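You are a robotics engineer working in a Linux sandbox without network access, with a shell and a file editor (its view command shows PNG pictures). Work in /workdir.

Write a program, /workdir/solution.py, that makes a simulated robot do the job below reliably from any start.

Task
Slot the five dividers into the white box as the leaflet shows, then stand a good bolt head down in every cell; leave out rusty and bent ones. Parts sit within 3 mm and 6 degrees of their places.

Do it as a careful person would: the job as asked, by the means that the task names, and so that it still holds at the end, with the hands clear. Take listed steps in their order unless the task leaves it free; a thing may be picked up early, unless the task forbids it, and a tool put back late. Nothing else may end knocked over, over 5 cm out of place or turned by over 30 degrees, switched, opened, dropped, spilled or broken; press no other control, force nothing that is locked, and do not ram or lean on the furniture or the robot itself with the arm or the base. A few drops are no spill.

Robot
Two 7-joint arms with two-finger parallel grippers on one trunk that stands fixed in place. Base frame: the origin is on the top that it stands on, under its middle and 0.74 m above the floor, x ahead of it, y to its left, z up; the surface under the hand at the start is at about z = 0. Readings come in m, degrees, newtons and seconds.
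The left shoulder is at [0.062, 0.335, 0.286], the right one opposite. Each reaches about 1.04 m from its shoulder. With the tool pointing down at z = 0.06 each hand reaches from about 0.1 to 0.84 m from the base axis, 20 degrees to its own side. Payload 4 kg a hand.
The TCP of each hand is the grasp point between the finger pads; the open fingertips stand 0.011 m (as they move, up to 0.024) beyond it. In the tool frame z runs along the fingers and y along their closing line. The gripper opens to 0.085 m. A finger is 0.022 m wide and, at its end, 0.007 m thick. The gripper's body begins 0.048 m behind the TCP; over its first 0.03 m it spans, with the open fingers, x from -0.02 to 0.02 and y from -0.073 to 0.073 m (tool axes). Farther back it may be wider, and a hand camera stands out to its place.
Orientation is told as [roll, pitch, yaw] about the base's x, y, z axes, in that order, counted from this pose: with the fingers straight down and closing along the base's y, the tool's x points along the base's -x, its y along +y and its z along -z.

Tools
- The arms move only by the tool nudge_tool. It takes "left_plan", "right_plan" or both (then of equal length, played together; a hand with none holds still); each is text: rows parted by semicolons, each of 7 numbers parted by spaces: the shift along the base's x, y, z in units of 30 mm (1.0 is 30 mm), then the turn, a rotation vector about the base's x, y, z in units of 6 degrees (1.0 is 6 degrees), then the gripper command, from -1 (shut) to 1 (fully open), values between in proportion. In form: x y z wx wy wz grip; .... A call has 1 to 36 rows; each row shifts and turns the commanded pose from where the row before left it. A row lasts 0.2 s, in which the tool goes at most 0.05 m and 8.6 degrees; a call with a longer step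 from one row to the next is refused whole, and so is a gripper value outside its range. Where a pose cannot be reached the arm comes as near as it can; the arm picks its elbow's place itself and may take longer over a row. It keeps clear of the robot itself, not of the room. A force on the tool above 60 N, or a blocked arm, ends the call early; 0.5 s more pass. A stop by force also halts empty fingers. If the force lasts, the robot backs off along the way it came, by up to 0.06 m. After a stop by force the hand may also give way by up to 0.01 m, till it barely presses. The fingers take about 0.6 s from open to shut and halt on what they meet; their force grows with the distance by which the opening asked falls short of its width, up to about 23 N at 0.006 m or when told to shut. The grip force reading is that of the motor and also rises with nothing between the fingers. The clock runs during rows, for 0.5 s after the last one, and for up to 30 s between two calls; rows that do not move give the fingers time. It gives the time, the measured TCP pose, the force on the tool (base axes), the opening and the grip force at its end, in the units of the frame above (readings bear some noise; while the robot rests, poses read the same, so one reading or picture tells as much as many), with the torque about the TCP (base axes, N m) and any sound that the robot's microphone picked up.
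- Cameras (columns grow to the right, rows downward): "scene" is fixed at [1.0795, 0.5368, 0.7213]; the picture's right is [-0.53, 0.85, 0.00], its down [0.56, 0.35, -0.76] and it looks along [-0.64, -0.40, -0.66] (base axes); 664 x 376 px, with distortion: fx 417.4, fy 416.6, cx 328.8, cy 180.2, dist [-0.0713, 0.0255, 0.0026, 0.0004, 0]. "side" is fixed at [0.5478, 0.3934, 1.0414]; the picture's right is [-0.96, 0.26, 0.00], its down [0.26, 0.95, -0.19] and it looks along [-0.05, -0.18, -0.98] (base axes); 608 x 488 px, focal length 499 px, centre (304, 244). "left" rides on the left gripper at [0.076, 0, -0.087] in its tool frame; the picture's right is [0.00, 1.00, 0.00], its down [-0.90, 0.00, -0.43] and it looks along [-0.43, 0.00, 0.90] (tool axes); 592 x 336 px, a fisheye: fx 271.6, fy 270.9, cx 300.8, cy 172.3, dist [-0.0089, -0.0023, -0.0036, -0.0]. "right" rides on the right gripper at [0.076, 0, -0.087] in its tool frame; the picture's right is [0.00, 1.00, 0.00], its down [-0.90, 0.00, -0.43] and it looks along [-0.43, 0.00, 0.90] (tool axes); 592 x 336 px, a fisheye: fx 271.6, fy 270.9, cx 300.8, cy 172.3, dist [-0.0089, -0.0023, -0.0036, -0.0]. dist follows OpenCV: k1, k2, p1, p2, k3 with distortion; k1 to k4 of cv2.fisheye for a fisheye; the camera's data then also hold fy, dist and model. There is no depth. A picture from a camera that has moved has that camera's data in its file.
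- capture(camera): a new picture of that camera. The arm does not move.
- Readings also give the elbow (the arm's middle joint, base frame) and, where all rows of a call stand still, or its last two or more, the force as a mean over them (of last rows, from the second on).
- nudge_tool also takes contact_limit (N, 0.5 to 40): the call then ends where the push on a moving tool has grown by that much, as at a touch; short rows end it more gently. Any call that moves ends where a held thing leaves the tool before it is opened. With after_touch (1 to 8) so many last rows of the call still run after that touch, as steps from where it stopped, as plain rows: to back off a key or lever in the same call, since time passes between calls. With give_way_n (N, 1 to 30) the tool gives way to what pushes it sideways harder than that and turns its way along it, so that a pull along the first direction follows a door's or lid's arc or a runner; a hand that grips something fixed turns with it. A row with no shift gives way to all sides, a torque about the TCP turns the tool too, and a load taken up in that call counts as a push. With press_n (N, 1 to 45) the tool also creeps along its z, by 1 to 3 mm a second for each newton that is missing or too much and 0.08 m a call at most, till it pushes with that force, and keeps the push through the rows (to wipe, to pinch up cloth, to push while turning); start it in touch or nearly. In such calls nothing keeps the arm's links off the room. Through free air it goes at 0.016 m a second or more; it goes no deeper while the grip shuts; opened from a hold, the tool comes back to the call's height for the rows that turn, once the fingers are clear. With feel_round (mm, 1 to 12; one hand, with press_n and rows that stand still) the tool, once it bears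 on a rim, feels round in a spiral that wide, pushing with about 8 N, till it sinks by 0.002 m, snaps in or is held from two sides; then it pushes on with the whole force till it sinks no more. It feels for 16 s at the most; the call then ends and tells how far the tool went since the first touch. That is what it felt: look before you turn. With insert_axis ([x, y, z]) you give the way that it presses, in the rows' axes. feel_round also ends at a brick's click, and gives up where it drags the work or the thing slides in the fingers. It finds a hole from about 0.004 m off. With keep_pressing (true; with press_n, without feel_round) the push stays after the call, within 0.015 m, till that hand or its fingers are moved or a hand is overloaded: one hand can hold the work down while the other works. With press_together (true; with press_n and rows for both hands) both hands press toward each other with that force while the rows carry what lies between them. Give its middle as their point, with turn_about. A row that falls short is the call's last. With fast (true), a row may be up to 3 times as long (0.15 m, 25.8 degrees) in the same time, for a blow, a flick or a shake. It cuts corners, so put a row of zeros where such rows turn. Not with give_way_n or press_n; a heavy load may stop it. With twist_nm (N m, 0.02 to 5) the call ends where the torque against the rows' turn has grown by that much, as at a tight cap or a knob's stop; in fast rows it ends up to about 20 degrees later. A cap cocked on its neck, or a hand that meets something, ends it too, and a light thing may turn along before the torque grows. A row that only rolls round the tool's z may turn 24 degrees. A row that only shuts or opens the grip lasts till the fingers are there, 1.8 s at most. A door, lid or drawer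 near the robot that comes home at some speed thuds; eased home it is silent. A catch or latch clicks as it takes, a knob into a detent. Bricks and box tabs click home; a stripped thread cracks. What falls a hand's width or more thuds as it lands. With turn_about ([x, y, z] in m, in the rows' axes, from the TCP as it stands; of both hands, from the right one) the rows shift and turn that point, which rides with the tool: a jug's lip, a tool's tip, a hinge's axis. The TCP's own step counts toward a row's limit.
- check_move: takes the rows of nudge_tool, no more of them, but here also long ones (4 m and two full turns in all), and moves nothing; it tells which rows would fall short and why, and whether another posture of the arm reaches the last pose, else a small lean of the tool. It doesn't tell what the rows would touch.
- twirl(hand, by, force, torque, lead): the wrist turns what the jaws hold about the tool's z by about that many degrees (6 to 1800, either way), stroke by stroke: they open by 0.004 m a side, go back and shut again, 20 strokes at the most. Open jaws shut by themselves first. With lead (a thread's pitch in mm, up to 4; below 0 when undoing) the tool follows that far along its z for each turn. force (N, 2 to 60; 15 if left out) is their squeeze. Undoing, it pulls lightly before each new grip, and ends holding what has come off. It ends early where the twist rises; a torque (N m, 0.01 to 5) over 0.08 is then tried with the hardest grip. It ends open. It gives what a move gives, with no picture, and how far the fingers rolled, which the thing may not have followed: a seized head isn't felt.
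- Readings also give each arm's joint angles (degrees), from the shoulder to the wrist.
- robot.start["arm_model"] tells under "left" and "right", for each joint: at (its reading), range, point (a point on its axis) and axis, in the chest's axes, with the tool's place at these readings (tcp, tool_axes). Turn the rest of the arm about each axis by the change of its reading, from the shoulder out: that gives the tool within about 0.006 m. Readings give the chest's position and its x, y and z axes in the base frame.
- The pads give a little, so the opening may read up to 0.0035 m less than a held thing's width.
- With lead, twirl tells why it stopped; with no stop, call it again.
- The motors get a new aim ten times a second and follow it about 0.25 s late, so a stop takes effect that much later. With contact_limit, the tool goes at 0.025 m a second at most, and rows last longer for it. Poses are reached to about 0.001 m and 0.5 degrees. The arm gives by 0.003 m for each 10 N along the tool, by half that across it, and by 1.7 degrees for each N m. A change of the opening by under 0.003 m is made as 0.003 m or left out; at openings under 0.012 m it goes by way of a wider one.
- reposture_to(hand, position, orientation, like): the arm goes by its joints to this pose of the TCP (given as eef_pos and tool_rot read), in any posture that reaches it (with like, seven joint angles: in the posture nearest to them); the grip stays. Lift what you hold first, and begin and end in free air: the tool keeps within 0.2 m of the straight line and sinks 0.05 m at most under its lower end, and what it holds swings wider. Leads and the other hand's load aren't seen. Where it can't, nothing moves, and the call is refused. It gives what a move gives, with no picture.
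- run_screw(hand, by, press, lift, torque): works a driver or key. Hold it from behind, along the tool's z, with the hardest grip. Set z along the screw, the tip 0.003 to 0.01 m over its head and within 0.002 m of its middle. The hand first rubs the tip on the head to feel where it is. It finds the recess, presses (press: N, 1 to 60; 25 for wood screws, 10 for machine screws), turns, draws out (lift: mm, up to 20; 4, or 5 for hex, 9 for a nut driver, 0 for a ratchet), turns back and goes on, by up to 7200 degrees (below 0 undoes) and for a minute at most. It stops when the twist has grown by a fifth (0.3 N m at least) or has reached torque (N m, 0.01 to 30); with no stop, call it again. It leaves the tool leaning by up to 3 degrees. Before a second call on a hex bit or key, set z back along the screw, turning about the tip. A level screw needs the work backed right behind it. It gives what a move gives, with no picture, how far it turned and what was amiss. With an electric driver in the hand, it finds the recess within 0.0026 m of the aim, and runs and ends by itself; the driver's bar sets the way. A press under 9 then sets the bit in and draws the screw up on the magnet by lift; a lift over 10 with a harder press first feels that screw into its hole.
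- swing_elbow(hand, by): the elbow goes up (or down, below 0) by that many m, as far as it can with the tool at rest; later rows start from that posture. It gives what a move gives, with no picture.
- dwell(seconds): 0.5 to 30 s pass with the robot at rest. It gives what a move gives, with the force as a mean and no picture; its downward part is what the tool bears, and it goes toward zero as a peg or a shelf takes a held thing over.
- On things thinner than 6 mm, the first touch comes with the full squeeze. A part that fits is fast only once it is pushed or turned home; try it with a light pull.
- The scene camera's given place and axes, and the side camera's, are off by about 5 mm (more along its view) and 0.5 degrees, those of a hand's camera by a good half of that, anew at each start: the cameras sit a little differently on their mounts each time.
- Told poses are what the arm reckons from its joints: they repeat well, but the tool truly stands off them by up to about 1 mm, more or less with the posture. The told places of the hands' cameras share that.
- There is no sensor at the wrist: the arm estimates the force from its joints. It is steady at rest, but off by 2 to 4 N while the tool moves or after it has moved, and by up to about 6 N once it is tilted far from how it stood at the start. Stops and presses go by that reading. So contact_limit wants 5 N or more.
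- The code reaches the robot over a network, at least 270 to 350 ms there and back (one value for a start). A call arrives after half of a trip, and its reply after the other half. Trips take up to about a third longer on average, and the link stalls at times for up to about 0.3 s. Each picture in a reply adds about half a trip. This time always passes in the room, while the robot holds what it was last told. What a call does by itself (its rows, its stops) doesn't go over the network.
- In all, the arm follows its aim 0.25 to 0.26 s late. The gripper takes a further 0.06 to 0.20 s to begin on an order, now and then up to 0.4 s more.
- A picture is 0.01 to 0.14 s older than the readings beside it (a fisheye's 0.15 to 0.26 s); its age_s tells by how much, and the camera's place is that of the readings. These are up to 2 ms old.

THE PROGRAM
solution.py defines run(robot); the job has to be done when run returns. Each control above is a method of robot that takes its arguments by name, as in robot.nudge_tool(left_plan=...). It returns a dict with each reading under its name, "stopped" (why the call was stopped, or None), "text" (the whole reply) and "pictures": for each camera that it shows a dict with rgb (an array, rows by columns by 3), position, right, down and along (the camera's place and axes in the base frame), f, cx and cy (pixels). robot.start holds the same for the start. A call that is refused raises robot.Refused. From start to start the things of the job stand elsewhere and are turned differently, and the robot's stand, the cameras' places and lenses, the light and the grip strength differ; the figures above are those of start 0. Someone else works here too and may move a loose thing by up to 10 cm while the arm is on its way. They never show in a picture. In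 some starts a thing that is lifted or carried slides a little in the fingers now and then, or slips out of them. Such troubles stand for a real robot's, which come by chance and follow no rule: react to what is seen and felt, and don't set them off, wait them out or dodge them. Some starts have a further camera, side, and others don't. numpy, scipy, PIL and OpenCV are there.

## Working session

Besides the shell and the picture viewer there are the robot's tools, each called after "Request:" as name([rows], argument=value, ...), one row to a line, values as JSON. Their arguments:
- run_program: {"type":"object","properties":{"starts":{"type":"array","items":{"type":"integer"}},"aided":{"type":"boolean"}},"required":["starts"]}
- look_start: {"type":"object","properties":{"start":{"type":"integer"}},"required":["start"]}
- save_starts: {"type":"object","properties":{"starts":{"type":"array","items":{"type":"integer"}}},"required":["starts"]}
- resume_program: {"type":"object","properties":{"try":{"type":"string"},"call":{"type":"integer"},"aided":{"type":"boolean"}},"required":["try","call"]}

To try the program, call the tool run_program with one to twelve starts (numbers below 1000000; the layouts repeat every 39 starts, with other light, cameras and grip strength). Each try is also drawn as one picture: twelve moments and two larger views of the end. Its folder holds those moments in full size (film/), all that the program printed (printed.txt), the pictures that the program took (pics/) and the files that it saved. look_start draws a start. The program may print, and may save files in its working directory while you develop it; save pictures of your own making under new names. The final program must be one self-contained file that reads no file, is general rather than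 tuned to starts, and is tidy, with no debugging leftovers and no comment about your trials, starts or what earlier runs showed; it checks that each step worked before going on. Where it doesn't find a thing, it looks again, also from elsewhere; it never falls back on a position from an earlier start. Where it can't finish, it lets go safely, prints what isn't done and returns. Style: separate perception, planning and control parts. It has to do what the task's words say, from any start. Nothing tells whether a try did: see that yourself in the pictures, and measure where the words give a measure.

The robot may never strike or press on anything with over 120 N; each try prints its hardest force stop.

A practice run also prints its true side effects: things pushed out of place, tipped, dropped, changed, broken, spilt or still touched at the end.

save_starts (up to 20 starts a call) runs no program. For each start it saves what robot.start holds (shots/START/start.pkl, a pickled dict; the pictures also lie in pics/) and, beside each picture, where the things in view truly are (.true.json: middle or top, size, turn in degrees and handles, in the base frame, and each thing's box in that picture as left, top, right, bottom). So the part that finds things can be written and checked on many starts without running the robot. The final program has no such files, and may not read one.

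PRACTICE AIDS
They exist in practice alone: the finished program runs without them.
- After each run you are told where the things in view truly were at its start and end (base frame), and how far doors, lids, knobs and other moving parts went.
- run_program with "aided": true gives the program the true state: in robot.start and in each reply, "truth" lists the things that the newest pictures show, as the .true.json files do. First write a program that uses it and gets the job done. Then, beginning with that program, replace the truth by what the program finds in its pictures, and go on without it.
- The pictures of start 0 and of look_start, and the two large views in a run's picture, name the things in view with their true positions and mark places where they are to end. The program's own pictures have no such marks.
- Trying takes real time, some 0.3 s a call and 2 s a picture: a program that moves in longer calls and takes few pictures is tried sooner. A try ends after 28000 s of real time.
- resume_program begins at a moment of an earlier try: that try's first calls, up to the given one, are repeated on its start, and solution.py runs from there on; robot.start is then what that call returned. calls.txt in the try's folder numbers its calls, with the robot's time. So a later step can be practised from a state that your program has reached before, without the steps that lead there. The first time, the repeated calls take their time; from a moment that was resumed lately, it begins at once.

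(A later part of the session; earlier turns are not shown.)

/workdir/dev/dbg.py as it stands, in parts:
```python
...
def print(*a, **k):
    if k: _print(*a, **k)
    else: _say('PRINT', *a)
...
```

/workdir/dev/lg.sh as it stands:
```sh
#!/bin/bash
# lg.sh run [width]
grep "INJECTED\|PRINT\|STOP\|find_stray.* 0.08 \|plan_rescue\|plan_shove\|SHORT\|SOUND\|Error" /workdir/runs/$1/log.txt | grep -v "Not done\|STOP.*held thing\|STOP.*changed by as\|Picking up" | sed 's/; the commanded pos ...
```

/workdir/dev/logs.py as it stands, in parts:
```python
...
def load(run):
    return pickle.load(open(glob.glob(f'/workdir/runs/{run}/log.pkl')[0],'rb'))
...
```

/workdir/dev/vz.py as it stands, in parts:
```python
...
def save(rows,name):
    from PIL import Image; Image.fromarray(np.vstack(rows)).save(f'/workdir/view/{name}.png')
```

```bash
cd /workdir; dev/lg.sh 025_start108 220 | grep -v SHORT | head -70; cat dev/dbg.py
```

```text
[25] INJECTED [504.7 10.2 153.8 -1. 1.9 93.51]
[25] Trouble: injected drop
[94] find_stray long 0.08 merit 0.31 [499. -40. 65.] tilt 32 
[94] plan_rescue left [ 506.38 -50.15 94.98 9.7 -10.2 -258.98] 0.003 grasp None
[118] INJECTED [ 494.8 -101.2 154.3 -1.5 -1.1 98.51]
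[118] Trouble: injected drop
[138] INJECTED [501.5 -66.3 154. 0.4 -1.3 97.31]
[138] Trouble: injected drop
[198] find_stray long 0.08 merit 0.23 [ 505. -109. 35.] tilt 18 
[206] find_stray long 0.08 merit 0.13 [648. 302. 53.] tilt 45 
[215] find_stray long 0.08 merit 0.14 [685. 228. 19.] tilt 140 
[224] find_stray long 0.08 merit 0.15 [644. 216. 62.] tilt 156 
[224] Trouble: no part is left for the long at (+0, +16) mm
[284] find_stray long 0.08 merit 0.27 [ 505. -109. 35.] tilt 18 
[284] plan_rescue left [508.7 -74.19 65.87 -18.45 -0.73 -78.92] 0.003 grasp None
[314] INJECTED [535.5 59.9 153.9 0. -1. 165.21]
[314] Trouble: injected drop
[376] find_stray short 0.08 merit 0.76 [533. 54. 65.] tilt 89 
[376] plan_rescue left [ 532.61 53.58 77.82 -1.03 1.63 -201.87] 0.048 grasp [[518, -126, 179, -41, -21, -382.0], [538, -168, 203, 45, 0, 0.0]]
[384] STOP stopped in row 33 (right hand): the arm was blocked (upper arm on some [0.5375, -0.2545, 0.299] [2.4, 2.5, 0.9] 0.0336 t 1026.6
[385] STOP stopped in row 3 (right hand): the arm was blocked (upper arm on somet [0.5354, -0.2556, 0.3167] [2.6, -0.1, -1.3] 0.0336 t 1027.9
[387] Trouble: stopped in row 33 (right hand): the arm was blocked (upper arm on something outside)
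[446] find_stray short 0.08 merit 0.76 [532. 54. 64.] tilt 89 
[446] plan_rescue left [ 531.92 53.74 77.52 -1.28 1.53 -201.77] 0.048 grasp [[518, -125, 179, -41, -21, -382.0], [538, -168, 203, 45, 0, 0.0]]
[454] STOP stopped in row 32 (right hand): the arm was blocked (upper arm on some [0.5399, -0.2539, 0.3121] [1.9, 1.3, -1.0] 0.0341 t 1241.8
[456] Trouble: stopped in row 32 (right hand): the arm was blocked (upper arm on something outside)
[516] find_stray short 0.08 merit 0.76 [533. 54. 64.] tilt 91 
[516] plan_rescue right [532.44 54.22 77.13 -0.72 -1.79 -21.57] 0.048 grasp [[519, -60, 179, 41, -21, 22.0], [539, -17, 203, -45, 0, -360.0]]
[522] Trouble: the fingers met something on their way to the part
[582] find_stray short 0.08 merit 0.75 [532. 53. 64.] tilt 89 
[582] plan_rescue left [ 532.06 53.44 77.46 -0.77 1.34 -201.18] 0.048 grasp [[518, -126, 179, -41, -21, -382.0], [538, -168, 203, 45, 0, 0.0]]
[589] STOP stopped in row 32 (right hand): the arm was blocked (upper arm on some [0.5381, -0.2533, 0.317] [1.3, 1.9, -2.0] 0.0343 t 1643.5
[591] Trouble: stopped in row 32 (right hand): the arm was blocked (upper arm on something outside)
[651] find_stray short 0.08 merit 0.76 [531. 53. 64.] tilt 89 
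[660] find_stray short 0.08 merit 0.15 [ 468. -146. 56.] tilt 46 
[669] find_stray short 0.08 merit 0.12 [514. 107. 80.] tilt 127 
[677] find_stray short 0.08 merit 0.1 [ 436. -151. 56.] tilt 134 
[724] The short at (-33, +0) mm caught on its way in.
[730] The short at (-33, +0) mm caught on its way in.
[736] The short at (-33, +0) mm caught on its way in.
[737] Trouble: the short at (-33, +0) mm does not go in
[803] find_stray short 0.08 merit 0.76 [532. 54. 64.] tilt 89 
[812] find_stray short 0.08 merit 0.13 [490. 57. 85.] tilt 67 
[821] find_stray short 0.08 merit 0.15 [ 499. -141. 46.] tilt 46 
[829] find_stray short 0.08 merit 0.14 [604. 30. 111.] tilt 147 
[851] The short at (-33, +0) mm caught on its way in.
[858] The short at (-33, +0) mm caught on its way in.
[863] The short at (-33, +0) mm caught on its way in.
[864] Trouble: the short at (-33, +0) mm does not go in
[959] find_stray short 0.08 merit 0.73 [533. 55. 64.] tilt 89 
[969] find_stray short 0.08 merit 0.59 [ 620. -115. 9.] tilt 113 
[969] plan_rescue None
[969] plan_shove [[609, -48, 25, 0, 0, -79.0], [621, -114, 25, 0, 0, -79.0]]
[972] Trouble: no hand got to a fallen part, so it was pushed along
[1031] find_stray short 0.08 merit 0.77 [533. 54. 64.] tilt 87 
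[1040] find_stray short 0.08 merit 0.11 [ 470. -161. 66.] tilt 54 
[1049] find_stray short 0.08 merit 0.11 [657. -17. 2.] tilt 90 
[1057] find_stray short 0.08 merit 0.1 [527. 108. 103.] tilt 65 
[1057] Trouble: no part is left for the short at (+0, +0) mm
[1121] find_stray short 0.08 merit 0.76 [533. 54. 64.] tilt 88 
[1130] find_stray short 0.08 merit 0.11 [582. 44. 92.] tilt 155 
[1139] find_stray short 0.08 merit 0.12 [559. 116. 106.] tilt 46 
[1149] find_stray short 0.08 merit 0.39 [ 645. -173. 2.] tilt 90 
[1149] plan_rescue left [ 532.52 53.88 77.53 -1.97 1.25 -200.42] 0.048 grasp [[515, -126, 179, -41, -21, -382.0], [535, -169, 203, 45, 0, -0.0]]
[1159] STOP stopped in row 31 (right hand): the arm was blocked (upper arm on some [0.5382, -0.2555, 0.324] [2.6, 2.1, -1.4] 0.0336 t 3286.3
[1161] STOP stopped in row 5 (right hand): the arm was blocked; the commanded pose [0.5298, -0.2974, 0.38] [1.4, 1, -2.3] 0.0336 t 3289.6
[1162] Trouble: stopped in row 31 (right hand): the arm was blocked (upper arm on something outside)
[1224] find_stray short 0.08 merit 0.83 [ 482. -102. 27.] tilt 91 
[1234] find_stray short 0.08 merit 0.42 [ 645. -173. 2.] tilt 90 
[1234] plan_rescue left [ 482.32 -101.62 45.92 1.08 -0.1 -200.54] 0.048 grasp [[515, -121, 184, -42, -17, -378.0], [538, -167, 202, 45, 0, -0.0]]


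# ---- development only
import pickle as _pickle, time as _time, traceback as _tb
_LOG = open('log.txt', 'w'); _EV = []; _T = {}
np.set_printoptions(suppress=True, linewidth=220, precision=2)
_MM = np.array([1e3, 1e3, 1e3, 57.3, 57.3, 57.3])
def _n(): return len(_T['tap'].log) - 1
def _say(*a): print(f'[{_n()}]', *[round(x, 4) if isinstance(x, float) else x for x in a], file=_LOG, flush=True)
_print = print
def print(*a, **k):
    if k: _print(*a, **k)
    else: _say('PRINT', *a)
class _Tap:
    def __init__(s, robot):
        s._r = robot; s.start = robot.start; s.log = [('start', {}, robot.start)]
    def __getattr__(s, n):
        f = getattr(s._r, n)
        if not callable(f) or n == 'Refused': return f
        def call(**k):
            out = f(**k); s.log.append((n, k, out))
            if out.get('stopped') or (n == 'nudge_tool' and 'left the tool' in out['text']):
                h = 'left' if 'left_plan' in k else 'right'
                _say('STOP', str(out['stopped'])[:70], np.round(out[h + '_eef_pos'], 4).tolist(), out[h + '_wrist_force'], out[h + '_grip_width'], 't', out['clock'])
            elif n == 'nudge_tool' and 'short' in out['text'].lower().replace('short divider', ''): j = out['text'].lower().replace('short divider', '             ').find('short'); _say('SHORT', out['text'][max(j - 70, 0):j + 40].replace(chr(10), ' '))
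            snd = [x for x in out if 'sound' in x and out[x]]
            if snd: _say('SOUND', [out[x] for x in snd])
            return out
        return call
def _rel(a, b):
    if a is None: return None
    r = b.frame.inverse() @ a.frame; r = r @ level((0, 0, wrap(r.yaw, np.pi) - r.yaw))
    return np.r_[r.origin, Rotation.from_matrix(r.axes).as_rotvec()] * _MM
def _plain(x):
    if isinstance(x, View): return ('view', x._call, x._mount)
    if isinstance(x, Part): return ('part', x.kind, x.frame.origin, x.frame.axes)
    if isinstance(x, Frame): return ('frame', x.origin, x.axes)
    if isinstance(x, Calibration): return np.r_[x.mount, x.gains]
    if isinstance(x, Scene): return ('scene', x._args[0], _plain(x._args[1]), x._args[2])
    if isinstance(x, Reach): return ('reach', x.shoulder)
    if isinstance(x, Rescue): return None
    if isinstance(x, Fit): return ('fit', x.values, x.shares, x.counts)
    if isinstance(x, (list, tuple)): return [_plain(y) for y in x]
    return x
_vi = View.__init__
def _view_init(s, picture, cal=None, *a, **k):
    _vi(s, picture, cal, *a, **k); s._call = _n(); s._mount = cal and np.r_[cal.mount, cal.gains]
View.__init__ = _view_init
def _watch(name, show):
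    f = globals()[name]
    def g(*a, **k):
        out = f(*a, **k); _EV.append((name, _n(), _plain(a), _plain(out))); _say(' ', name, *show(out, *a)); return out
    globals()[name] = g
_watch('find_twist', lambda o, *a: [round(o * 57.3, 1)])
_watch('find_pocketed_bolt', lambda o, v, b, *a: [_rel(o, b)])
_watch('find_racked_divider', lambda o, v, b: [_rel(o, b)])
_watch('find_seated_bolt', lambda o, v, b: [_rel(o, b)])
_watch('find_seated_divider', lambda o, v, b: [_rel(o, b)])
_watch('find_racked_dividers', lambda o, *a: [[p.kind for p in o]])
_watch('find_roughly', lambda o, n, *a: [n, o[0].round(4).tolist(), o[1]])
_watch('calibrate_camera', lambda o, *a: [o[0].values[4:] * _MM, round(o[0].values[3] * 1e3, 2), o[0].shares, np.array(o[1].gains)])
def _method(cls, name, show, before=False):
    f = getattr(cls, name)
    def g(s, *a, **k):
        if before: _say(name, *show(s, None, *a))
        out = f(s, *a, **k)
        if not before: _say(' ', name, *show(s, out, *a))
        return out
    setattr(cls, name, g)
_method(Workplace, 'accept', lambda s, o, n, fit: [n, o, fit.values[:3].round(4).tolist(), fit.shares, fit.counts])
_method(Workplace, 'survey', lambda s, o, n: [n, s.arm.name, len(o)])
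_method(Arm, 'feel', lambda s, o, t: [s.miss(t) * _MM, s.reading[s.name + '_wrist_force'], s.width])
_watch('plan_transfer', lambda o, *a: ['======', 'left' if o[0].shoulder[1] > 0 else 'right', o[2].top.round(3).tolist(), 'pitch', round(np.degrees(np.arccos(min(1, -o[3].axes[2, 2])))), o[1].top.round(3).tolist()])
_si = Scene.__init__
def _scene_init(s, places, parts, shoulders):
    _si(s, places, parts, shoulders); s._args = (dict(places), parts, shoulders)
Scene.__init__ = _scene_init
def _truth(p):
    things = [t for _, _, r in _T['tap'].log[-8:] for t in r.get('truth', [])]
    if not things: return ''
    t = min(things, key=lambda t: np.linalg.norm(np.array(t['centre']) - p))
    return f"TRUE {t['name']} {t['centre']} yaw {t['yaw']} tilt {t['tilt']}"
def _desc(p): return [(p.middle * 1e3).round(), 'tilt', round(np.degrees(np.arccos(np.clip(p.frame.axes[2, 2], -1, 1))))]
_watch('find_stray', lambda o, v, k, sc, c, h, st: [k, h, 'merit', round(o[1], 2), *_desc(o[0]), _truth(o[0].middle)])
_watch('plan_rescue', lambda o, *a: [None] if o is None else ['left' if o.reach.shoulder[1] > 0 else 'right', o.pick * _MM, o.width, 'grasp' if o.grasp else 'LIFT ONLY', o.meeting and (np.array(o.meeting) * _MM).round().tolist()])
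_watch('plan_shove', lambda o, *a: [o and (np.array(o[1:]) * _MM).round().tolist()])
_method(Arm, 'pinch', lambda s, o, *a: [s.name, s.width, s.reading[s.name + '_wrist_force'], s.miss(s.aim) * _MM])
_method(Job, 'hand_over', lambda s, o, *a: ['done', s.arm.width])
_run = run
def run(robot):
    tap = _T['tap'] = _Tap(robot)
    try:
        _run(tap)
    except Exception:
        _say(_tb.format_exc()); raise
    finally:
        _pickle.dump(tap.log, open('log.pkl', 'wb')); _pickle.dump(_EV, open('ev.pkl', 'wb'))
```

```bash
cd /workdir; ls runs/025_start100 runs/025_start100/film; cat > dev/t83.py <<'E'
import pickle,sys,numpy as np
run=sys.argv[1]
L=pickle.load(open(f'/workdir/runs/{run}/log.pkl','rb'))
for c in map(int,sys.argv[2:]):
    n,k,o=L[c]
    print(c,n,[x for x in k], str(o.get('stopped'))[:60])
    for h in('left','right'): print('   ',h,o[h+'_eef_pos'],o[h+'_tool_rot'],'J',o[h+'_joint angles'],'E',o[h+'_elbow'])
m=L[0][2]['arm_model']['right']
print(m)
E
python dev/t83.py 025_start100 114 115 116 117 118; python dev/t83.py 025_start108 383 384 385 | head -9; grep -i "leaflet\|steps" runs/025_start100/*.txt | head -5; ls shots | head -3; cat shots/100/pics/*scene.true.json | python -c "
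import json,sys
d=json.load(sys.stdin)
d=d if isinstance(d,list) else d.get('things',d)
for t in d:
    if 'bolt' not in t['name'] and 'divider' not in t['name']: print(t)"
```

```text
runs/025_start100:
calls.txt
ev.pkl
film
film.png
log.pkl
log.txt
pics
printed.txt
solution.py

runs/025_start100/film:
00_0s.png
01_60s.png
02_124s.png
03_210s.png
04_343s.png
05_557s.png
06_861s.png
07_1067s.png
08_1321s.png
09_1641s.png
10_2134s.png
11_2621s.png
114 nudge_tool ['left_plan'] None
    left [0.4654, -0.1267, 0.1811] [-44.8, 0.1, 0.0] J [-6.9, 59.2, -70.3, 97.4, 42.4, 26.1, 113.3] E [0.4151, 0.3829, 0.506]
    right [0.3839, -0.3935, 0.3782] [0.5, -0.1, 168.9] J [-15.9, 2.4, -5.3, 90.9, 0.7, 86.8, -0.5] E [0.0751, -0.34, 0.706]
115 nudge_tool ['right_plan'] stopped in row 35 (right hand): the arm was blocked (upper a
    left [0.4656, -0.1268, 0.1812] [-44.7, 0.1, 0.0] J [-6.9, 59.2, -70.3, 97.3, 42.4, 26.2, 113.3] E [0.4141, 0.3829, 0.5072]
    right [0.4399, -0.2461, 0.3139] [25.1, -12.9, 22.2] J [-61.8, 42.2, -93.5, 97.9, 19.3, 69.4, 173.8] E [0.1812, -0.5801, 0.602]
116 nudge_tool ['right_plan'] stopped in row 3 (right hand): the arm was blocked (upper ar
    left [0.4654, -0.1272, 0.1813] [-44.8, 0.1, -0.1] J [-6.8, 59.2, -70.3, 97.3, 42.4, 26.2, 113.3] E [0.4148, 0.3819, 0.5069]
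    right [0.4374, -0.2581, 0.3482] [22.9, -13.2, 22.8] J [-62.7, 43.5, -100.7, 93.6, 23.4, 76.9, 169.4] E [0.1799, -0.5889, 0.5949]
117 nudge_tool ['right_plan'] stopped in row 4 (right hand): the arm was blocked; the comm
    left [0.4654, -0.1272, 0.1813] [-44.7, 0.1, -0.1] J [-6.8, 59.2, -70.3, 97.3, 42.4, 26.2, 113.3] E [0.414, 0.3822, 0.5071]
    right [0.434, -0.2541, 0.3806] [22.3, -12.8, 18.6] J [-62.2, 43.9, -107.2, 90.6, 26.4, 81.4, 159.9] E [0.1823, -0.591, 0.5932]
118 reposture_to ['hand', 'position', 'orientation', 'like'] None
    left [0.4655, -0.1269, 0.1813] [-44.7, 0.1, 0.0] J [-6.9, 59.2, -70.3, 97.3, 42.4, 26.2, 113.3] E [0.414, 0.3822, 0.5071]
    right [0.3826, -0.3949, 0.3797] [0.0, 0.0, 169.5] J [-21.3, 2.4, -10.3, 90.7, 0.5, 86.9, 0.5] E [0.0729, -0.3409, 0.7061]
{'at': [32.8, 16.01, -10.96, 89.88, 3.14, 74.41, 135.8], 'range': [[-175.0, 175.0], [-126.0, 126.0], [-175.0, 175.0], [2.0, 145.0], [-175.0, 175.0], [-117.0, 117.0], [-175.0, 175.0]], 'point': [[0.06, -0.33, -0.1283], [0.0629, -0.3345, 0.0], [0.1151, -0.3085, 0.2023], [0.1595, -0.2724, 0.4048], [0.2991, -0.1278, 0.3492], [0.3721, -0.0566, 0.3207], [0.3721, -0.0565, 0.1532]], 'axis': [[0.0, 0.0, 1.0], [-0.5417, 0.8405, 0.0], [-0.2318, -0.1494, -0.9612], [-0.6855, 0.7262, 0.0524], [-0.6907, -0.6714, 0.2687], [-0.6971, 0.717, -0.0003], [-0.0003, 0.0002, 1.0]], 'slides': [False, False, False, False, False, False, False], 'tcp': [0.3721, -0.0565, 0.0112], 'tool_axes': [[-1.0, 0.0001, -0.0003], [0.0001, 1.0, -0.0002], [0.0003, -0.0002, -1.0]]}
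383 nudge_tool ['left_plan'] None
    left [0.5191, -0.1254, 0.1798] [-41.1, -20.6, -22.4] J [-2.7, 55.3, -56.4, 87.7, 8.8, 28.2, 175.6] E [0.4021, 0.3539, 0.5291]
    right [0.382, -0.3945, 0.38] [0.0, 0.1, 169.5] J [-27.7, 2.5, -16.8, 90.7, 0.7, 86.8, 0.3] E [0.072, -0.3431, 0.7061]
384 nudge_tool ['right_plan'] stopped in row 33 (right hand): the arm was blocked (upper a
    left [0.5191, -0.1259, 0.1795] [-41.1, -20.6, -22.5] J [-2.6, 55.3, -56.3, 87.6, 8.8, 28.3, 175.6] E [0.4021, 0.3531, 0.53]
    right [0.5375, -0.2545, 0.299] [40.7, -0.5, 0.5] J [-50.8, 48.8, -73.3, 82.2, 6.6, 70.2, 168.3] E [0.2501, -0.5789, 0.5681]
385 nudge_tool ['right_plan'] stopped in row 3 (right hand): the arm was blocked (upper ar
    left [0.519, -0.1256, 0.1796] [-41.1, -20.6, -22.4] J [-2.6, 55.3, -56.3, 87.7, 8.9, 28.3, 175.6] E [0.402, 0.354, 0.5302]
    right [0.5354, -0.2556, 0.3167] [39.5, -1.5, 1.5] J [-51.2, 48.5, -76.9, 80.5, 9.3, 72.7, 166.1] E [0.247, -0.5791, 0.5691]
0
1
10
```

View /workdir/runs/025_start100/film/04_343s.png

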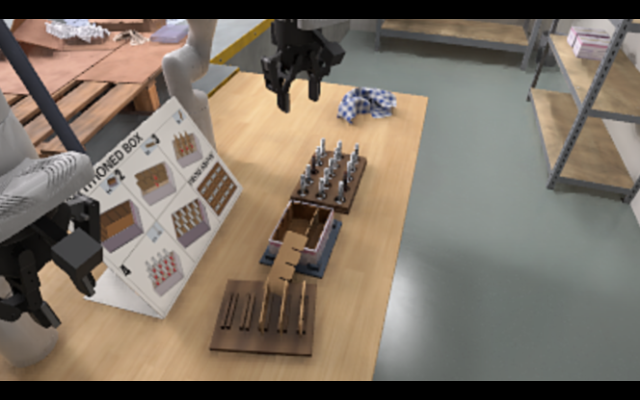

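```bash
cd /workdir; ls shots/100 shots/100/pics 2>/dev/null; ls shots | tr '\n' ' '; cat runs/025_start100/printed.txt | tail -5; ls start0/pics; python - <<'E'
import json
d=json.load(open('/workdir/shots/1/pics/000_scene.true.json')) if True else None
print(type(d)); 
d=d if isinstance(d,list) else d.get('things',d)
for t in d:
    if 'bolt' not in t['name'] and 'divider' not in t['name']: print(t)
E
```

```text
shots/100:
pics
start.pkl

shots/100/pics:
000_left.json
000_left.png
000_left.true.json
000_right.json
000_right.png
000_right.true.json
000_scene.json
000_scene.png
000_scene.true.json
000_side.json
000_side.png
000_side.true.json
0 1 10 100 101 102 103 104 105 106 107 108 109 11 110 111 112 113 114 115 116 117 118 119 12 120 121 122 123 124 125 126 127 128 129 13 130 131 132 133 134 135 136 137 138 139 14 140 141 142 143 144 145 146 147 148 149 15 150 151 152 153 154 155 156 157 158 159 16 17 18 19 2 20 21 22 23 24 25 26 27 28 29 3 30 31 32 33 34 35 36 37 38 4 5 6 7 8 9 000_left.json
000_left.png
000_right.json
000_right.png
000_scene.json
000_scene.png
000_side.json
000_side.png
<class 'dict'>
```

```bash
cd /workdir; python - <<'E'
import json
for s in (100,108):
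  for cam in ('scene','side','right','left'):
    try: d=json.load(open(f'/workdir/shots/{s}/pics/000_{cam}.true.json'))
    except Exception as e: continue
    if cam=='scene': print(d.keys())
    for k,v in d.items():
        if isinstance(v,list):
            for t in v:
                if isinstance(t,dict) and 'bolt' not in t['name'] and 'divider' not in t['name']: print(s,cam,str(t)[:230])
E
python - <<'E'
from PIL import Image
ims=[Image.open(f'/workdir/shots/{s}/pics/000_{c}.png').convert('RGB') for s in (100,108) for c in ('scene','right')]
W=max(i.width for i in ims);H=max(i.height for i in ims)
o=Image.new('RGB',(2*W,2*H))
for k,i in enumerate(ims): o.paste(i,((k%2)*W,(k//2)*H))
o.save('/workdir/view/a.png');print(o.size)
E
```

```text
dict_keys(['time_s', 'things'])
dict_keys(['time_s', 'things'])
(1328, 752)
```

View /workdir/view/a.png

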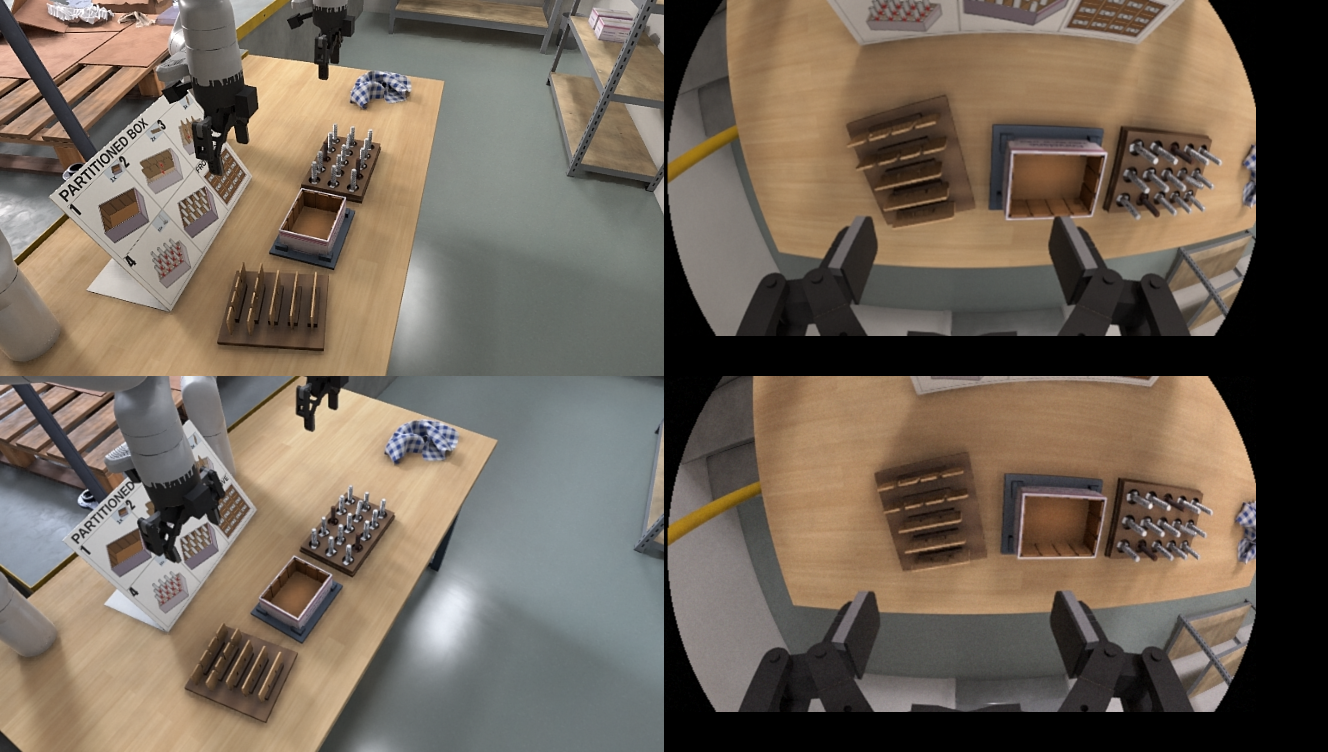

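```bash
cd /workdir; du -sh runs/025_start10[0-9]/log.pkl runs/024*/log.pkl runs/019*/log.pkl 2>/dev/null | tr '\n' ' '; head -c 600 runs/025_start100/calls.txt; df -h /workdir | tail -1; ls runs | cut -c1-3 | sort | uniq -c | tr '\n' ' '; ls runs/*/log.pkl | wc -l
```

```text
180M	runs/025_start100/log.pkl 308M	runs/025_start101/log.pkl 15M	runs/025_start102/log.pkl 50M	runs/025_start103/log.pkl 34M	runs/025_start104/log.pkl 224M	runs/025_start105/log.pkl 34M	runs/025_start106/log.pkl 183M	runs/025_start107/log.pkl 348M	runs/025_start108/log.pkl 222M	runs/025_start109/log.pkl 116M	runs/024_start112/log.pkl 76M	runs/024_start113/log.pkl 63M	runs/024_start114/log.pkl 117M	runs/024_start120/log.pkl 134M	runs/024_start141/log.pkl 100M	runs/024_start144/log.pkl 100M	runs/024_start151/log.pkl 67M	runs/024_start159/log.pkl 75M	runs/019_start51/log.pkl 187M	runs/019_start52/log.pkl 40M	runs/019_start53/log.pkl 40M	runs/019_start54/log.pkl 61M	runs/019_start55/log.pkl 48M	runs/019_start56/log.pkl 48M	runs/019_start57/log.pkl 49M	runs/019_start58/log.pkl 40M	runs/019_start59/log.pkl 49M	runs/019_start60/log.pkl 48M	runs/019_start61/log.pkl 48M	runs/019_start62/log.pkl 1 5.6 s nudge_tool
2 14.4 s reposture_to
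3 16.4 s nudge_tool
4 24.3 s reposture_to
5 27.3 s nudge_tool
6 31.5 s nudge_tool
7 31.8 s capture
8 35.2 s nudge_tool
9 35.6 s capture
10 39.3 s nudge_tool
11 39.6 s capture
12 43.0 s nudge_tool
13 43.4 s capture
14 46.9 s nudge_tool
15 47.3 s capture
16 51.3 s nudge_tool
17 51.6 s capture
18 53.8 s nudge_tool
19 54.1 s capture
20 55.8 s nudge_tool
21 57.6 s nudge_tool
22 59.7 s nudge_tool
23 61.5 s nudge_tool
24 64.5 s nudge_tool
25 64.8 s capture
26 66.2 s nudge_tool
27 69.6 s nudge_tool
28 71.0 s nudge_tool
29 72.9 s nudge_tool
30 76.7 s nudge_tool
/dev/vda        252G   19G   63G  24% /
      1 003       1 004       5 005       1 006       6 007      12 008      12 009       4 010       8 011       8 012       1 013       6 014       6 015       6 016       1 017      12 018      12 019       1 023       8 024      10 025 120
```

```bash
cd /workdir; cat dev/ev.py; cat dev/fresh.py; cat dev/inj.py; cat dev/nobolt.py; cat dev/ed.py; cat dev/sm.sh
```

```text
from logs import *
import os
def unplain(x,sh):
    if isinstance(x,tuple) and x and isinstance(x[0],str):
        if x[0]=='view': return view(sh[x[1]],x[2]) if x[1] in sh else None
        if x[0]=='part': return S.Part(x[1],S.Frame(x[2],x[3]))
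        if x[0]=='frame': return S.Frame(x[1],x[2])
        if x[0]=='scene': return S.Scene(x[1],unplain(x[2],sh),x[3])
        if x[0]=='reach': return S.Reach(x[1])
        if x[0]=='fit': return S.Fit(*x[1:])
    if isinstance(x,list): return [unplain(y,sh) for y in x]
    return x
def events(run,*names,L=None):
    L=L or load(run); sh={s[0]:s for s in shots(L)}
    for n,i,a,o in pickle.load(open(f'/workdir/runs/{run}/ev.pkl','rb')):
        if n in names: yield n,i,unplain(a,sh),unplain(o,sh)
def raw(run,*names):
    """(name, call, shot, mount, other args, out) without building views"""
    L=load(run); sh={s[0]:s for s in shots(L)}
    return [(n,i,sh[a[0][1]],a[0][2],a[1:],o) for n,i,a,o in pickle.load(open(f'/workdir/runs/{run}/ev.pkl','rb')) if n in names]
MM=np.array([1e3,1e3,1e3,57.3,57.3,57.3])
def rel(a,b):
    if a is None: return None
    r=b.frame.inverse()@a.frame; r=r@S.level((0,0,S.wrap(r.yaw,np.pi)-r.yaw))
    return np.r_[r.origin,S.Rotation.from_matrix(r.axes).as_rotvec()]*MM
np.set_printoptions(precision=1,suppress=True,linewidth=200)
def label(im,t):
    im=np.ascontiguousarray(im); cv2.putText(im,t,(3,12),0,0.45,(255,255,0),1); return im

# ---- development only: start anew in the middle of an earlier try
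class _Fresh:
    def __init__(s, robot, run):
        s._r = robot; s.start = _pickle.load(open(f'/workdir/runs/{run}/log.pkl', 'rb'))[0][2]
    def __getattr__(s, n): return getattr(s._r, n)
_ji = Job.__init__
def _job_init(s, robot): _ji(s, robot); s.filled = set((DIVIDER_SEATS + BOLT_SEATS)[:_FRESH[1]])
Job.__init__ = _job_init
_run2 = run
def run(robot): _run2(_Fresh(robot, _FRESH[0]))

# ---- development only: let parts fall on purpose, to practise picking them up
_P = {'long': 0.25, 'short': 0.25, 'bolt': 0.17}; _WINDOW = (0.6, 3.5); _DROP = []
_take = Job.take; _send0 = Arm._send; _pinch0 = Arm.pinch
def _take1(s, part, grasp):
    _T.setdefault('rng', np.random.default_rng(int(s.work.robot.start['pictures']['scene']['rgb'].sum())))
    _T['arm'] = _T['rng'].random() < _P[part.kind] and s.tried and np.linalg.norm(s.tried[-1] - part.middle) < 0.01
    _take(s, part, grasp)
def _pinch1(s, *a):
    _pinch0(s, *a)
    if _T.pop('arm', None): _DROP[:] = [s.reading['clock'] + 0.3 + _T['rng'].uniform(*_WINDOW)]
def _send1(s, rows, **o):
    if _DROP and s.holds_something:
        k = max(int((_DROP[0] - s.reading['clock'] - 0.35) / 0.2), 0)
        if k < len(rows) or 'contact_limit' in o:
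            _DROP.clear(); k = 0 if 'contact_limit' in o else k
            g = 2 * (s.width + 0.008) / 0.085 - 1; R = _T['rng']
            nudge = np.r_[R.normal(size=2) * 0.15, 0.1, R.uniform(-0.25, 0.25, 2), 0]
            last = [np.array(r.split(), float)[:6] * 0.8 + nudge for r in (rows[k:k + 2] + ['0 0 0 0 0 0 0'] * 2)[:2]]
            text = [' '.join(f'{v:.3f}' for v in [*r, g]) for r in last]
            _send0(s, rows[:k] + text + [f'0 0 0.1 0 0 0 {g:.3f}'] * 2 + ['0 0 0 0 0 0 -1'] * 2)
            _say('INJECTED', s.pose * _MM)
            return 'injected drop'
    elif _DROP: _DROP.clear()
    return _send0(s, rows, **o)
Job.take = _take1; Arm.pinch = _pinch1; Arm._send = _send1

_fa = Job.fill_all; Job.fill_all = lambda s, seats: True if seats[0].kind == 'bolt' else _fa(s, seats)
def sub(f,a,b):
    f='/workdir/src/'+f; s=open(f).read(); assert s.count(a)==1,(f,a,s.count(a)); open(f,'w').write(s.replace(a,b))
def cut(f,a,b,new=''):
    f='/workdir/src/'+f; s=open(f).read(); i=s.index(a); j=s.index(b,i) if b else len(s); open(f,'w').write(s[:i]+new+s[j:])
p0,p1,p2,p3,p4,p5,p6='p0_head.py p1_view.py p2_fit.py p3a_parts.py p4a_plan.py p5_arm.py p6_job.py'.split()
p3b='p3b_stray.py'
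p4b='p4b_rescue.py'
#!/bin/bash
# sm.sh try-prefix: one line per start
for r in $(ls -d /workdir/runs/$1_* | sort -t t -k3 -n); do echo "$(basename $r) calls $(wc -l < $r/calls.txt) slips $(grep -c 'STOP.*held thing' $r/log.txt) troubles $(grep -c 'PRINT Trouble' $r/log.txt) rescues $(grep -c plan_rescue $r/log.txt) shoves $(grep -c plan_shove $r/log.txt) $(grep -c 'PRINT All five' $r/log.txt | sed 's/1/done/; s/0/NOT DONE/')"; done
```

```bash
cd /workdir; cat > dev/t84.py <<'E'
import pickle,glob,os,numpy as np
out={}
for f in sorted(glob.glob('/workdir/runs/0[12]*/log.pkl')):
    r=f.split('/')[-2]
    if r[:3] not in('014','015','016','018','019','024','025'): continue
    try: L=pickle.load(open(f,'rb'))
    except Exception as e: print(r,e); continue
    rows=[]
    for c,(n,k,o) in enumerate(L):
        if n not in('nudge_tool','reposture_to'): continue
        h='left' if 'left_plan' in k or k.get('hand')=='left' else 'right'
        rows.append((c,h=='left',*o[h+'_eef_pos'],*o[h+'_tool_rot'],*o[h+'_joint angles'],*o[h+'_elbow'],bool(o.get('stopped')) and 'blocked' in o['stopped']))
    out[r]=np.array(rows,float); del L
pickle.dump(out,open('/workdir/dev/EL.pkl','wb'))
E
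time python dev/t84.py; cat > dev/t85.py <<'E'
import pickle,numpy as np
np.set_printoptions(suppress=True,linewidth=200,precision=2)
D=pickle.load(open('/workdir/dev/EL.pkl','rb'))
for r,a in D.items():
    s=np.where(a[:,1]>0,1,-1); out=s*a[:,16]-0.335
    k=np.argmax(out); j=np.argmin(a[:,17])
    print(r,len(a),'out max %.3f'%out[k],'call',int(a[k,0]),'E',a[k,15:18],'J3 max %.0f'%np.abs(a[:,10]).max(),'J7 max %.0f'%np.abs(a[:,14]).max(),'xmin %.2f'%a[:,15].min(),'n>0.12:',(out>0.12).sum(),'blocked',int(a[:,18].sum()))
E
python dev/t85.py
```

```text
014_start30 257 out max 0.237 call 1 E [0.18 0.57 0.61] J3 max 75 J7 max 148 xmin 0.07 n>0.12: 1 blocked 0
014_start31 233 out max 0.018 call 6 E [0.32 0.35 0.62] J3 max 58 J7 max 142 xmin 0.07 n>0.12: 0 blocked 0
014_start32 330 out max 0.056 call 361 E [0.22 0.39 0.67] J3 max 79 J7 max 153 xmin -0.02 n>0.12: 0 blocked 0
014_start33 313 out max 0.251 call 366 E [0.15 0.59 0.61] J3 max 76 J7 max 163 xmin 0.03 n>0.12: 2 blocked 0
014_start34 330 out max 0.236 call 1 E [0.17 0.57 0.61] J3 max 93 J7 max 153 xmin 0.03 n>0.12: 1 blocked 0
014_start35 292 out max 0.269 call 95 E [0.35 0.6  0.41] J3 max 87 J7 max 168 xmin 0.03 n>0.12: 7 blocked 0
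015_start0 763 out max 0.371 call 605 E [0.23 0.71 0.37] J3 max 149 J7 max 176 xmin -0.13 n>0.12: 37 blocked 0
015_start1 410 out max 0.173 call 364 E [0.31 0.51 0.57] J3 max 89 J7 max 162 xmin 0.07 n>0.12: 3 blocked 0
015_start3 406 out max 0.074 call 486 E [ 0.22 -0.41  0.67] J3 max 92 J7 max 175 xmin -0.02 n>0.12: 0 blocked 0
015_start36 310 out max 0.265 call 378 E [0.18 0.6  0.59] J3 max 78 J7 max 157 xmin 0.02 n>0.12: 2 blocked 0
015_start37 539 out max 0.355 call 622 E [0.23 0.69 0.42] J3 max 97 J7 max 172 xmin 0.06 n>0.12: 36 blocked 0
015_start38 923 out max 0.254 call 613 E [0.16 0.59 0.6 ] J3 max 147 J7 max 176 xmin -0.08 n>0.12: 21 blocked 0
016_start0 642 out max 0.270 call 234 E [0.21 0.61 0.57] J3 max 146 J7 max 175 xmin -0.03 n>0.12: 11 blocked 0
016_start32 498 out max 0.208 call 711 E [0.35 0.54 0.5 ] J3 max 140 J7 max 175 xmin -0.08 n>0.12: 20 blocked 0
016_start34 298 out max 0.236 call 1 E [0.17 0.57 0.61] J3 max 88 J7 max 150 xmin 0.07 n>0.12: 1 blocked 0
016_start38 441 out max 0.252 call 373 E [0.16 0.59 0.6 ] J3 max 80 J7 max 167 xmin -0.04 n>0.12: 4 blocked 0
016_start5 348 out max 0.249 call 240 E [0.14 0.58 0.61] J3 max 150 J7 max 175 xmin -0.08 n>0.12: 4 blocked 0
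016_start8 1130 out max 0.284 call 822 E [0.21 0.62 0.55] J3 max 148 J7 max 176 xmin -0.04 n>0.12: 40 blocked 0
018_start39 263 out max 0.017 call 6 E [0.32 0.35 0.62] J3 max 52 J7 max 156 xmin 0.07 n>0.12: 0 blocked 0
018_start40 232 out max 0.165 call 1 E [0.17 0.5  0.66] J3 max 89 J7 max 148 xmin 0.07 n>0.12: 1 blocked 0
018_start41 235 out max 0.010 call 6 E [0.31 0.34 0.62] J3 max 41 J7 max 157 xmin 0.07 n>0.12: 0 blocked 0
018_start42 941 out max 0.341 call 558 E [0.29 0.68 0.35] J3 max 150 J7 max 175 xmin -0.05 n>0.12: 47 blocked 0
018_start43 320 out max 0.148 call 317 E [ 0.33 -0.48  0.57] J3 max 88 J7 max 164 xmin 0.07 n>0.12: 1 blocked 0
018_start44 229 out max 0.016 call 6 E [0.31 0.35 0.62] J3 max 46 J7 max 142 xmin 0.07 n>0.12: 0 blocked 0
018_start45 280 out max 0.023 call 6 E [0.32 0.36 0.62] J3 max 64 J7 max 141 xmin 0.07 n>0.12: 0 blocked 0
018_start46 268 out max 0.093 call 170 E [0.27 0.43 0.64] J3 max 54 J7 max 153 xmin 0.07 n>0.12: 0 blocked 0
018_start47 363 out max 0.055 call 452 E [0.19 0.39 0.68] J3 max 134 J7 max 164 xmin -0.02 n>0.12: 0 blocked 0
018_start48 236 out max 0.008 call 6 E [0.32 0.34 0.62] J3 max 50 J7 max 149 xmin 0.07 n>0.12: 0 blocked 0
018_start49 411 out max 0.201 call 513 E [0.1  0.54 0.65] J3 max 102 J7 max 174 xmin 0.06 n>0.12: 4 blocked 0
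018_start50 495 out max 0.211 call 677 E [ 0.11 -0.55  0.64] J3 max 156 J7 max 164 xmin -0.04 n>0.12: 1 blocked 0
019_start51 363 out max 0.064 call 434 E [0.21 0.4  0.67] J3 max 104 J7 max 154 xmin 0.07 n>0.12: 0 blocked 0
019_start52 463 out max 0.196 call 209 E [0.1  0.53 0.65] J3 max 133 J7 max 175 xmin -0.05 n>0.12: 7 blocked 0
019_start53 238 out max 0.148 call 1 E [0.22 0.48 0.64] J3 max 98 J7 max 142 xmin 0.07 n>0.12: 1 blocked 0
019_start54 240 out max 0.016 call 6 E [0.32 0.35 0.62] J3 max 39 J7 max 149 xmin 0.07 n>0.12: 0 blocked 0
019_start55 301 out max 0.337 call 278 E [0.22 0.67 0.48] J3 max 89 J7 max 157 xmin 0.06 n>0.12: 4 blocked 0
019_start56 259 out max 0.228 call 1 E [0.19 0.56 0.61] J3 max 70 J7 max 137 xmin 0.07 n>0.12: 1 blocked 0
019_start57 247 out max 0.145 call 1 E [0.1  0.48 0.68] J3 max 53 J7 max 134 xmin 0.06 n>0.12: 1 blocked 0
019_start58 276 out max 0.141 call 218 E [0.22 0.48 0.65] J3 max 64 J7 max 144 xmin 0.07 n>0.12: 2 blocked 0
019_start59 229 out max 0.015 call 6 E [0.32 0.35 0.62] J3 max 38 J7 max 144 xmin 0.07 n>0.12: 0 blocked 0
019_start60 285 out max 0.195 call 1 E [0.18 0.53 0.64] J3 max 98 J7 max 143 xmin 0.06 n>0.12: 9 blocked 0
019_start61 257 out max 0.088 call 279 E [0.21 0.42 0.67] J3 max 85 J7 max 157 xmin 0.07 n>0.12: 0 blocked 0
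019_start62 248 out max 0.022 call 1 E [0.24 0.36 0.67] J3 max 36 J7 max 140 xmin 0.03 n>0.12: 0 blocked 0
024_start112 468 out max 0.249 call 549 E [0.14 0.58 0.61] J3 max 76 J7 max 163 xmin -0.03 n>0.12: 2 blocked 0
024_start113 407 out max 0.356 call 444 E [0.14 0.69 0.49] J3 max 137 J7 max 152 xmin 0.07 n>0.12: 15 blocked 0
024_start114 345 out max 0.083 call 308 E [ 0.32 -0.42  0.61] J3 max 83 J7 max 160 xmin 0.07 n>0.12: 0 blocked 0
024_start120 501 out max 0.366 call 651 E [0.16 0.7  0.46] J3 max 144 J7 max 160 xmin -0.01 n>0.12: 14 blocked 0
024_start141 554 out max 0.159 call 648 E [ 0.08 -0.49  0.67] J3 max 96 J7 max 159 xmin 0.06 n>0.12: 16 blocked 0
024_start144 458 out max 0.222 call 604 E [0.37 0.56 0.46] J3 max 135 J7 max 175 xmin -0.05 n>0.12: 25 blocked 0
024_start151 431 out max 0.245 call 207 E [0.25 0.58 0.57] J3 max 137 J7 max 159 xmin -0.01 n>0.12: 9 blocked 0
024_start159 315 out max 0.058 call 93 E [0.32 0.39 0.61] J3 max 76 J7 max 169 xmin -0.04 n>0.12: 0 blocked 0
025_start100 561 out max 0.259 call 491 E [ 0.2  -0.59  0.58] J3 max 110 J7 max 176 xmin 0.06 n>0.12: 32 blocked 25
025_start101 842 out max 0.243 call 678 E [0.14 0.58 0.62] J3 max 151 J7 max 176 xmin -0.05 n>0.12: 17 blocked 0
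025_start102 72 out max 0.090 call 1 E [0.18 0.42 0.68] J3 max 78 J7 max 142 xmin 0.07 n>0.12: 0 blocked 0
025_start103 186 out max 0.306 call 246 E [ 0.31 -0.64  0.42] J3 max 106 J7 max 175 xmin 0.07 n>0.12: 8 blocked 4
025_start104 141 out max 0.179 call 1 E [0.13 0.51 0.66] J3 max 88 J7 max 176 xmin 0.01 n>0.12: 1 blocked 0
025_start105 463 out max 0.238 call 588 E [0.12 0.57 0.62] J3 max 137 J7 max 175 xmin -0.19 n>0.12: 14 blocked 0
025_start106 134 out max 0.278 call 142 E [ 0.25 -0.61  0.54] J3 max 90 J7 max 175 xmin 0.07 n>0.12: 6 blocked 0
025_start107 475 out max 0.275 call 328 E [0.35 0.61 0.41] J3 max 127 J7 max 176 xmin -0.04 n>0.12: 21 blocked 0
025_start108 1123 out max 0.249 call 1161 E [ 0.26 -0.58  0.56] J3 max 99 J7 max 176 xmin 0.06 n>0.12: 35 blocked 14
025_start109 579 out max 0.105 call 645 E [0.07 0.44 0.69] J3 max 131 J7 max 162 xmin -0.04 n>0.12: 0 blocked 0
real	0m19.223s
user	0m1.259s
sys	0m2.257s
```

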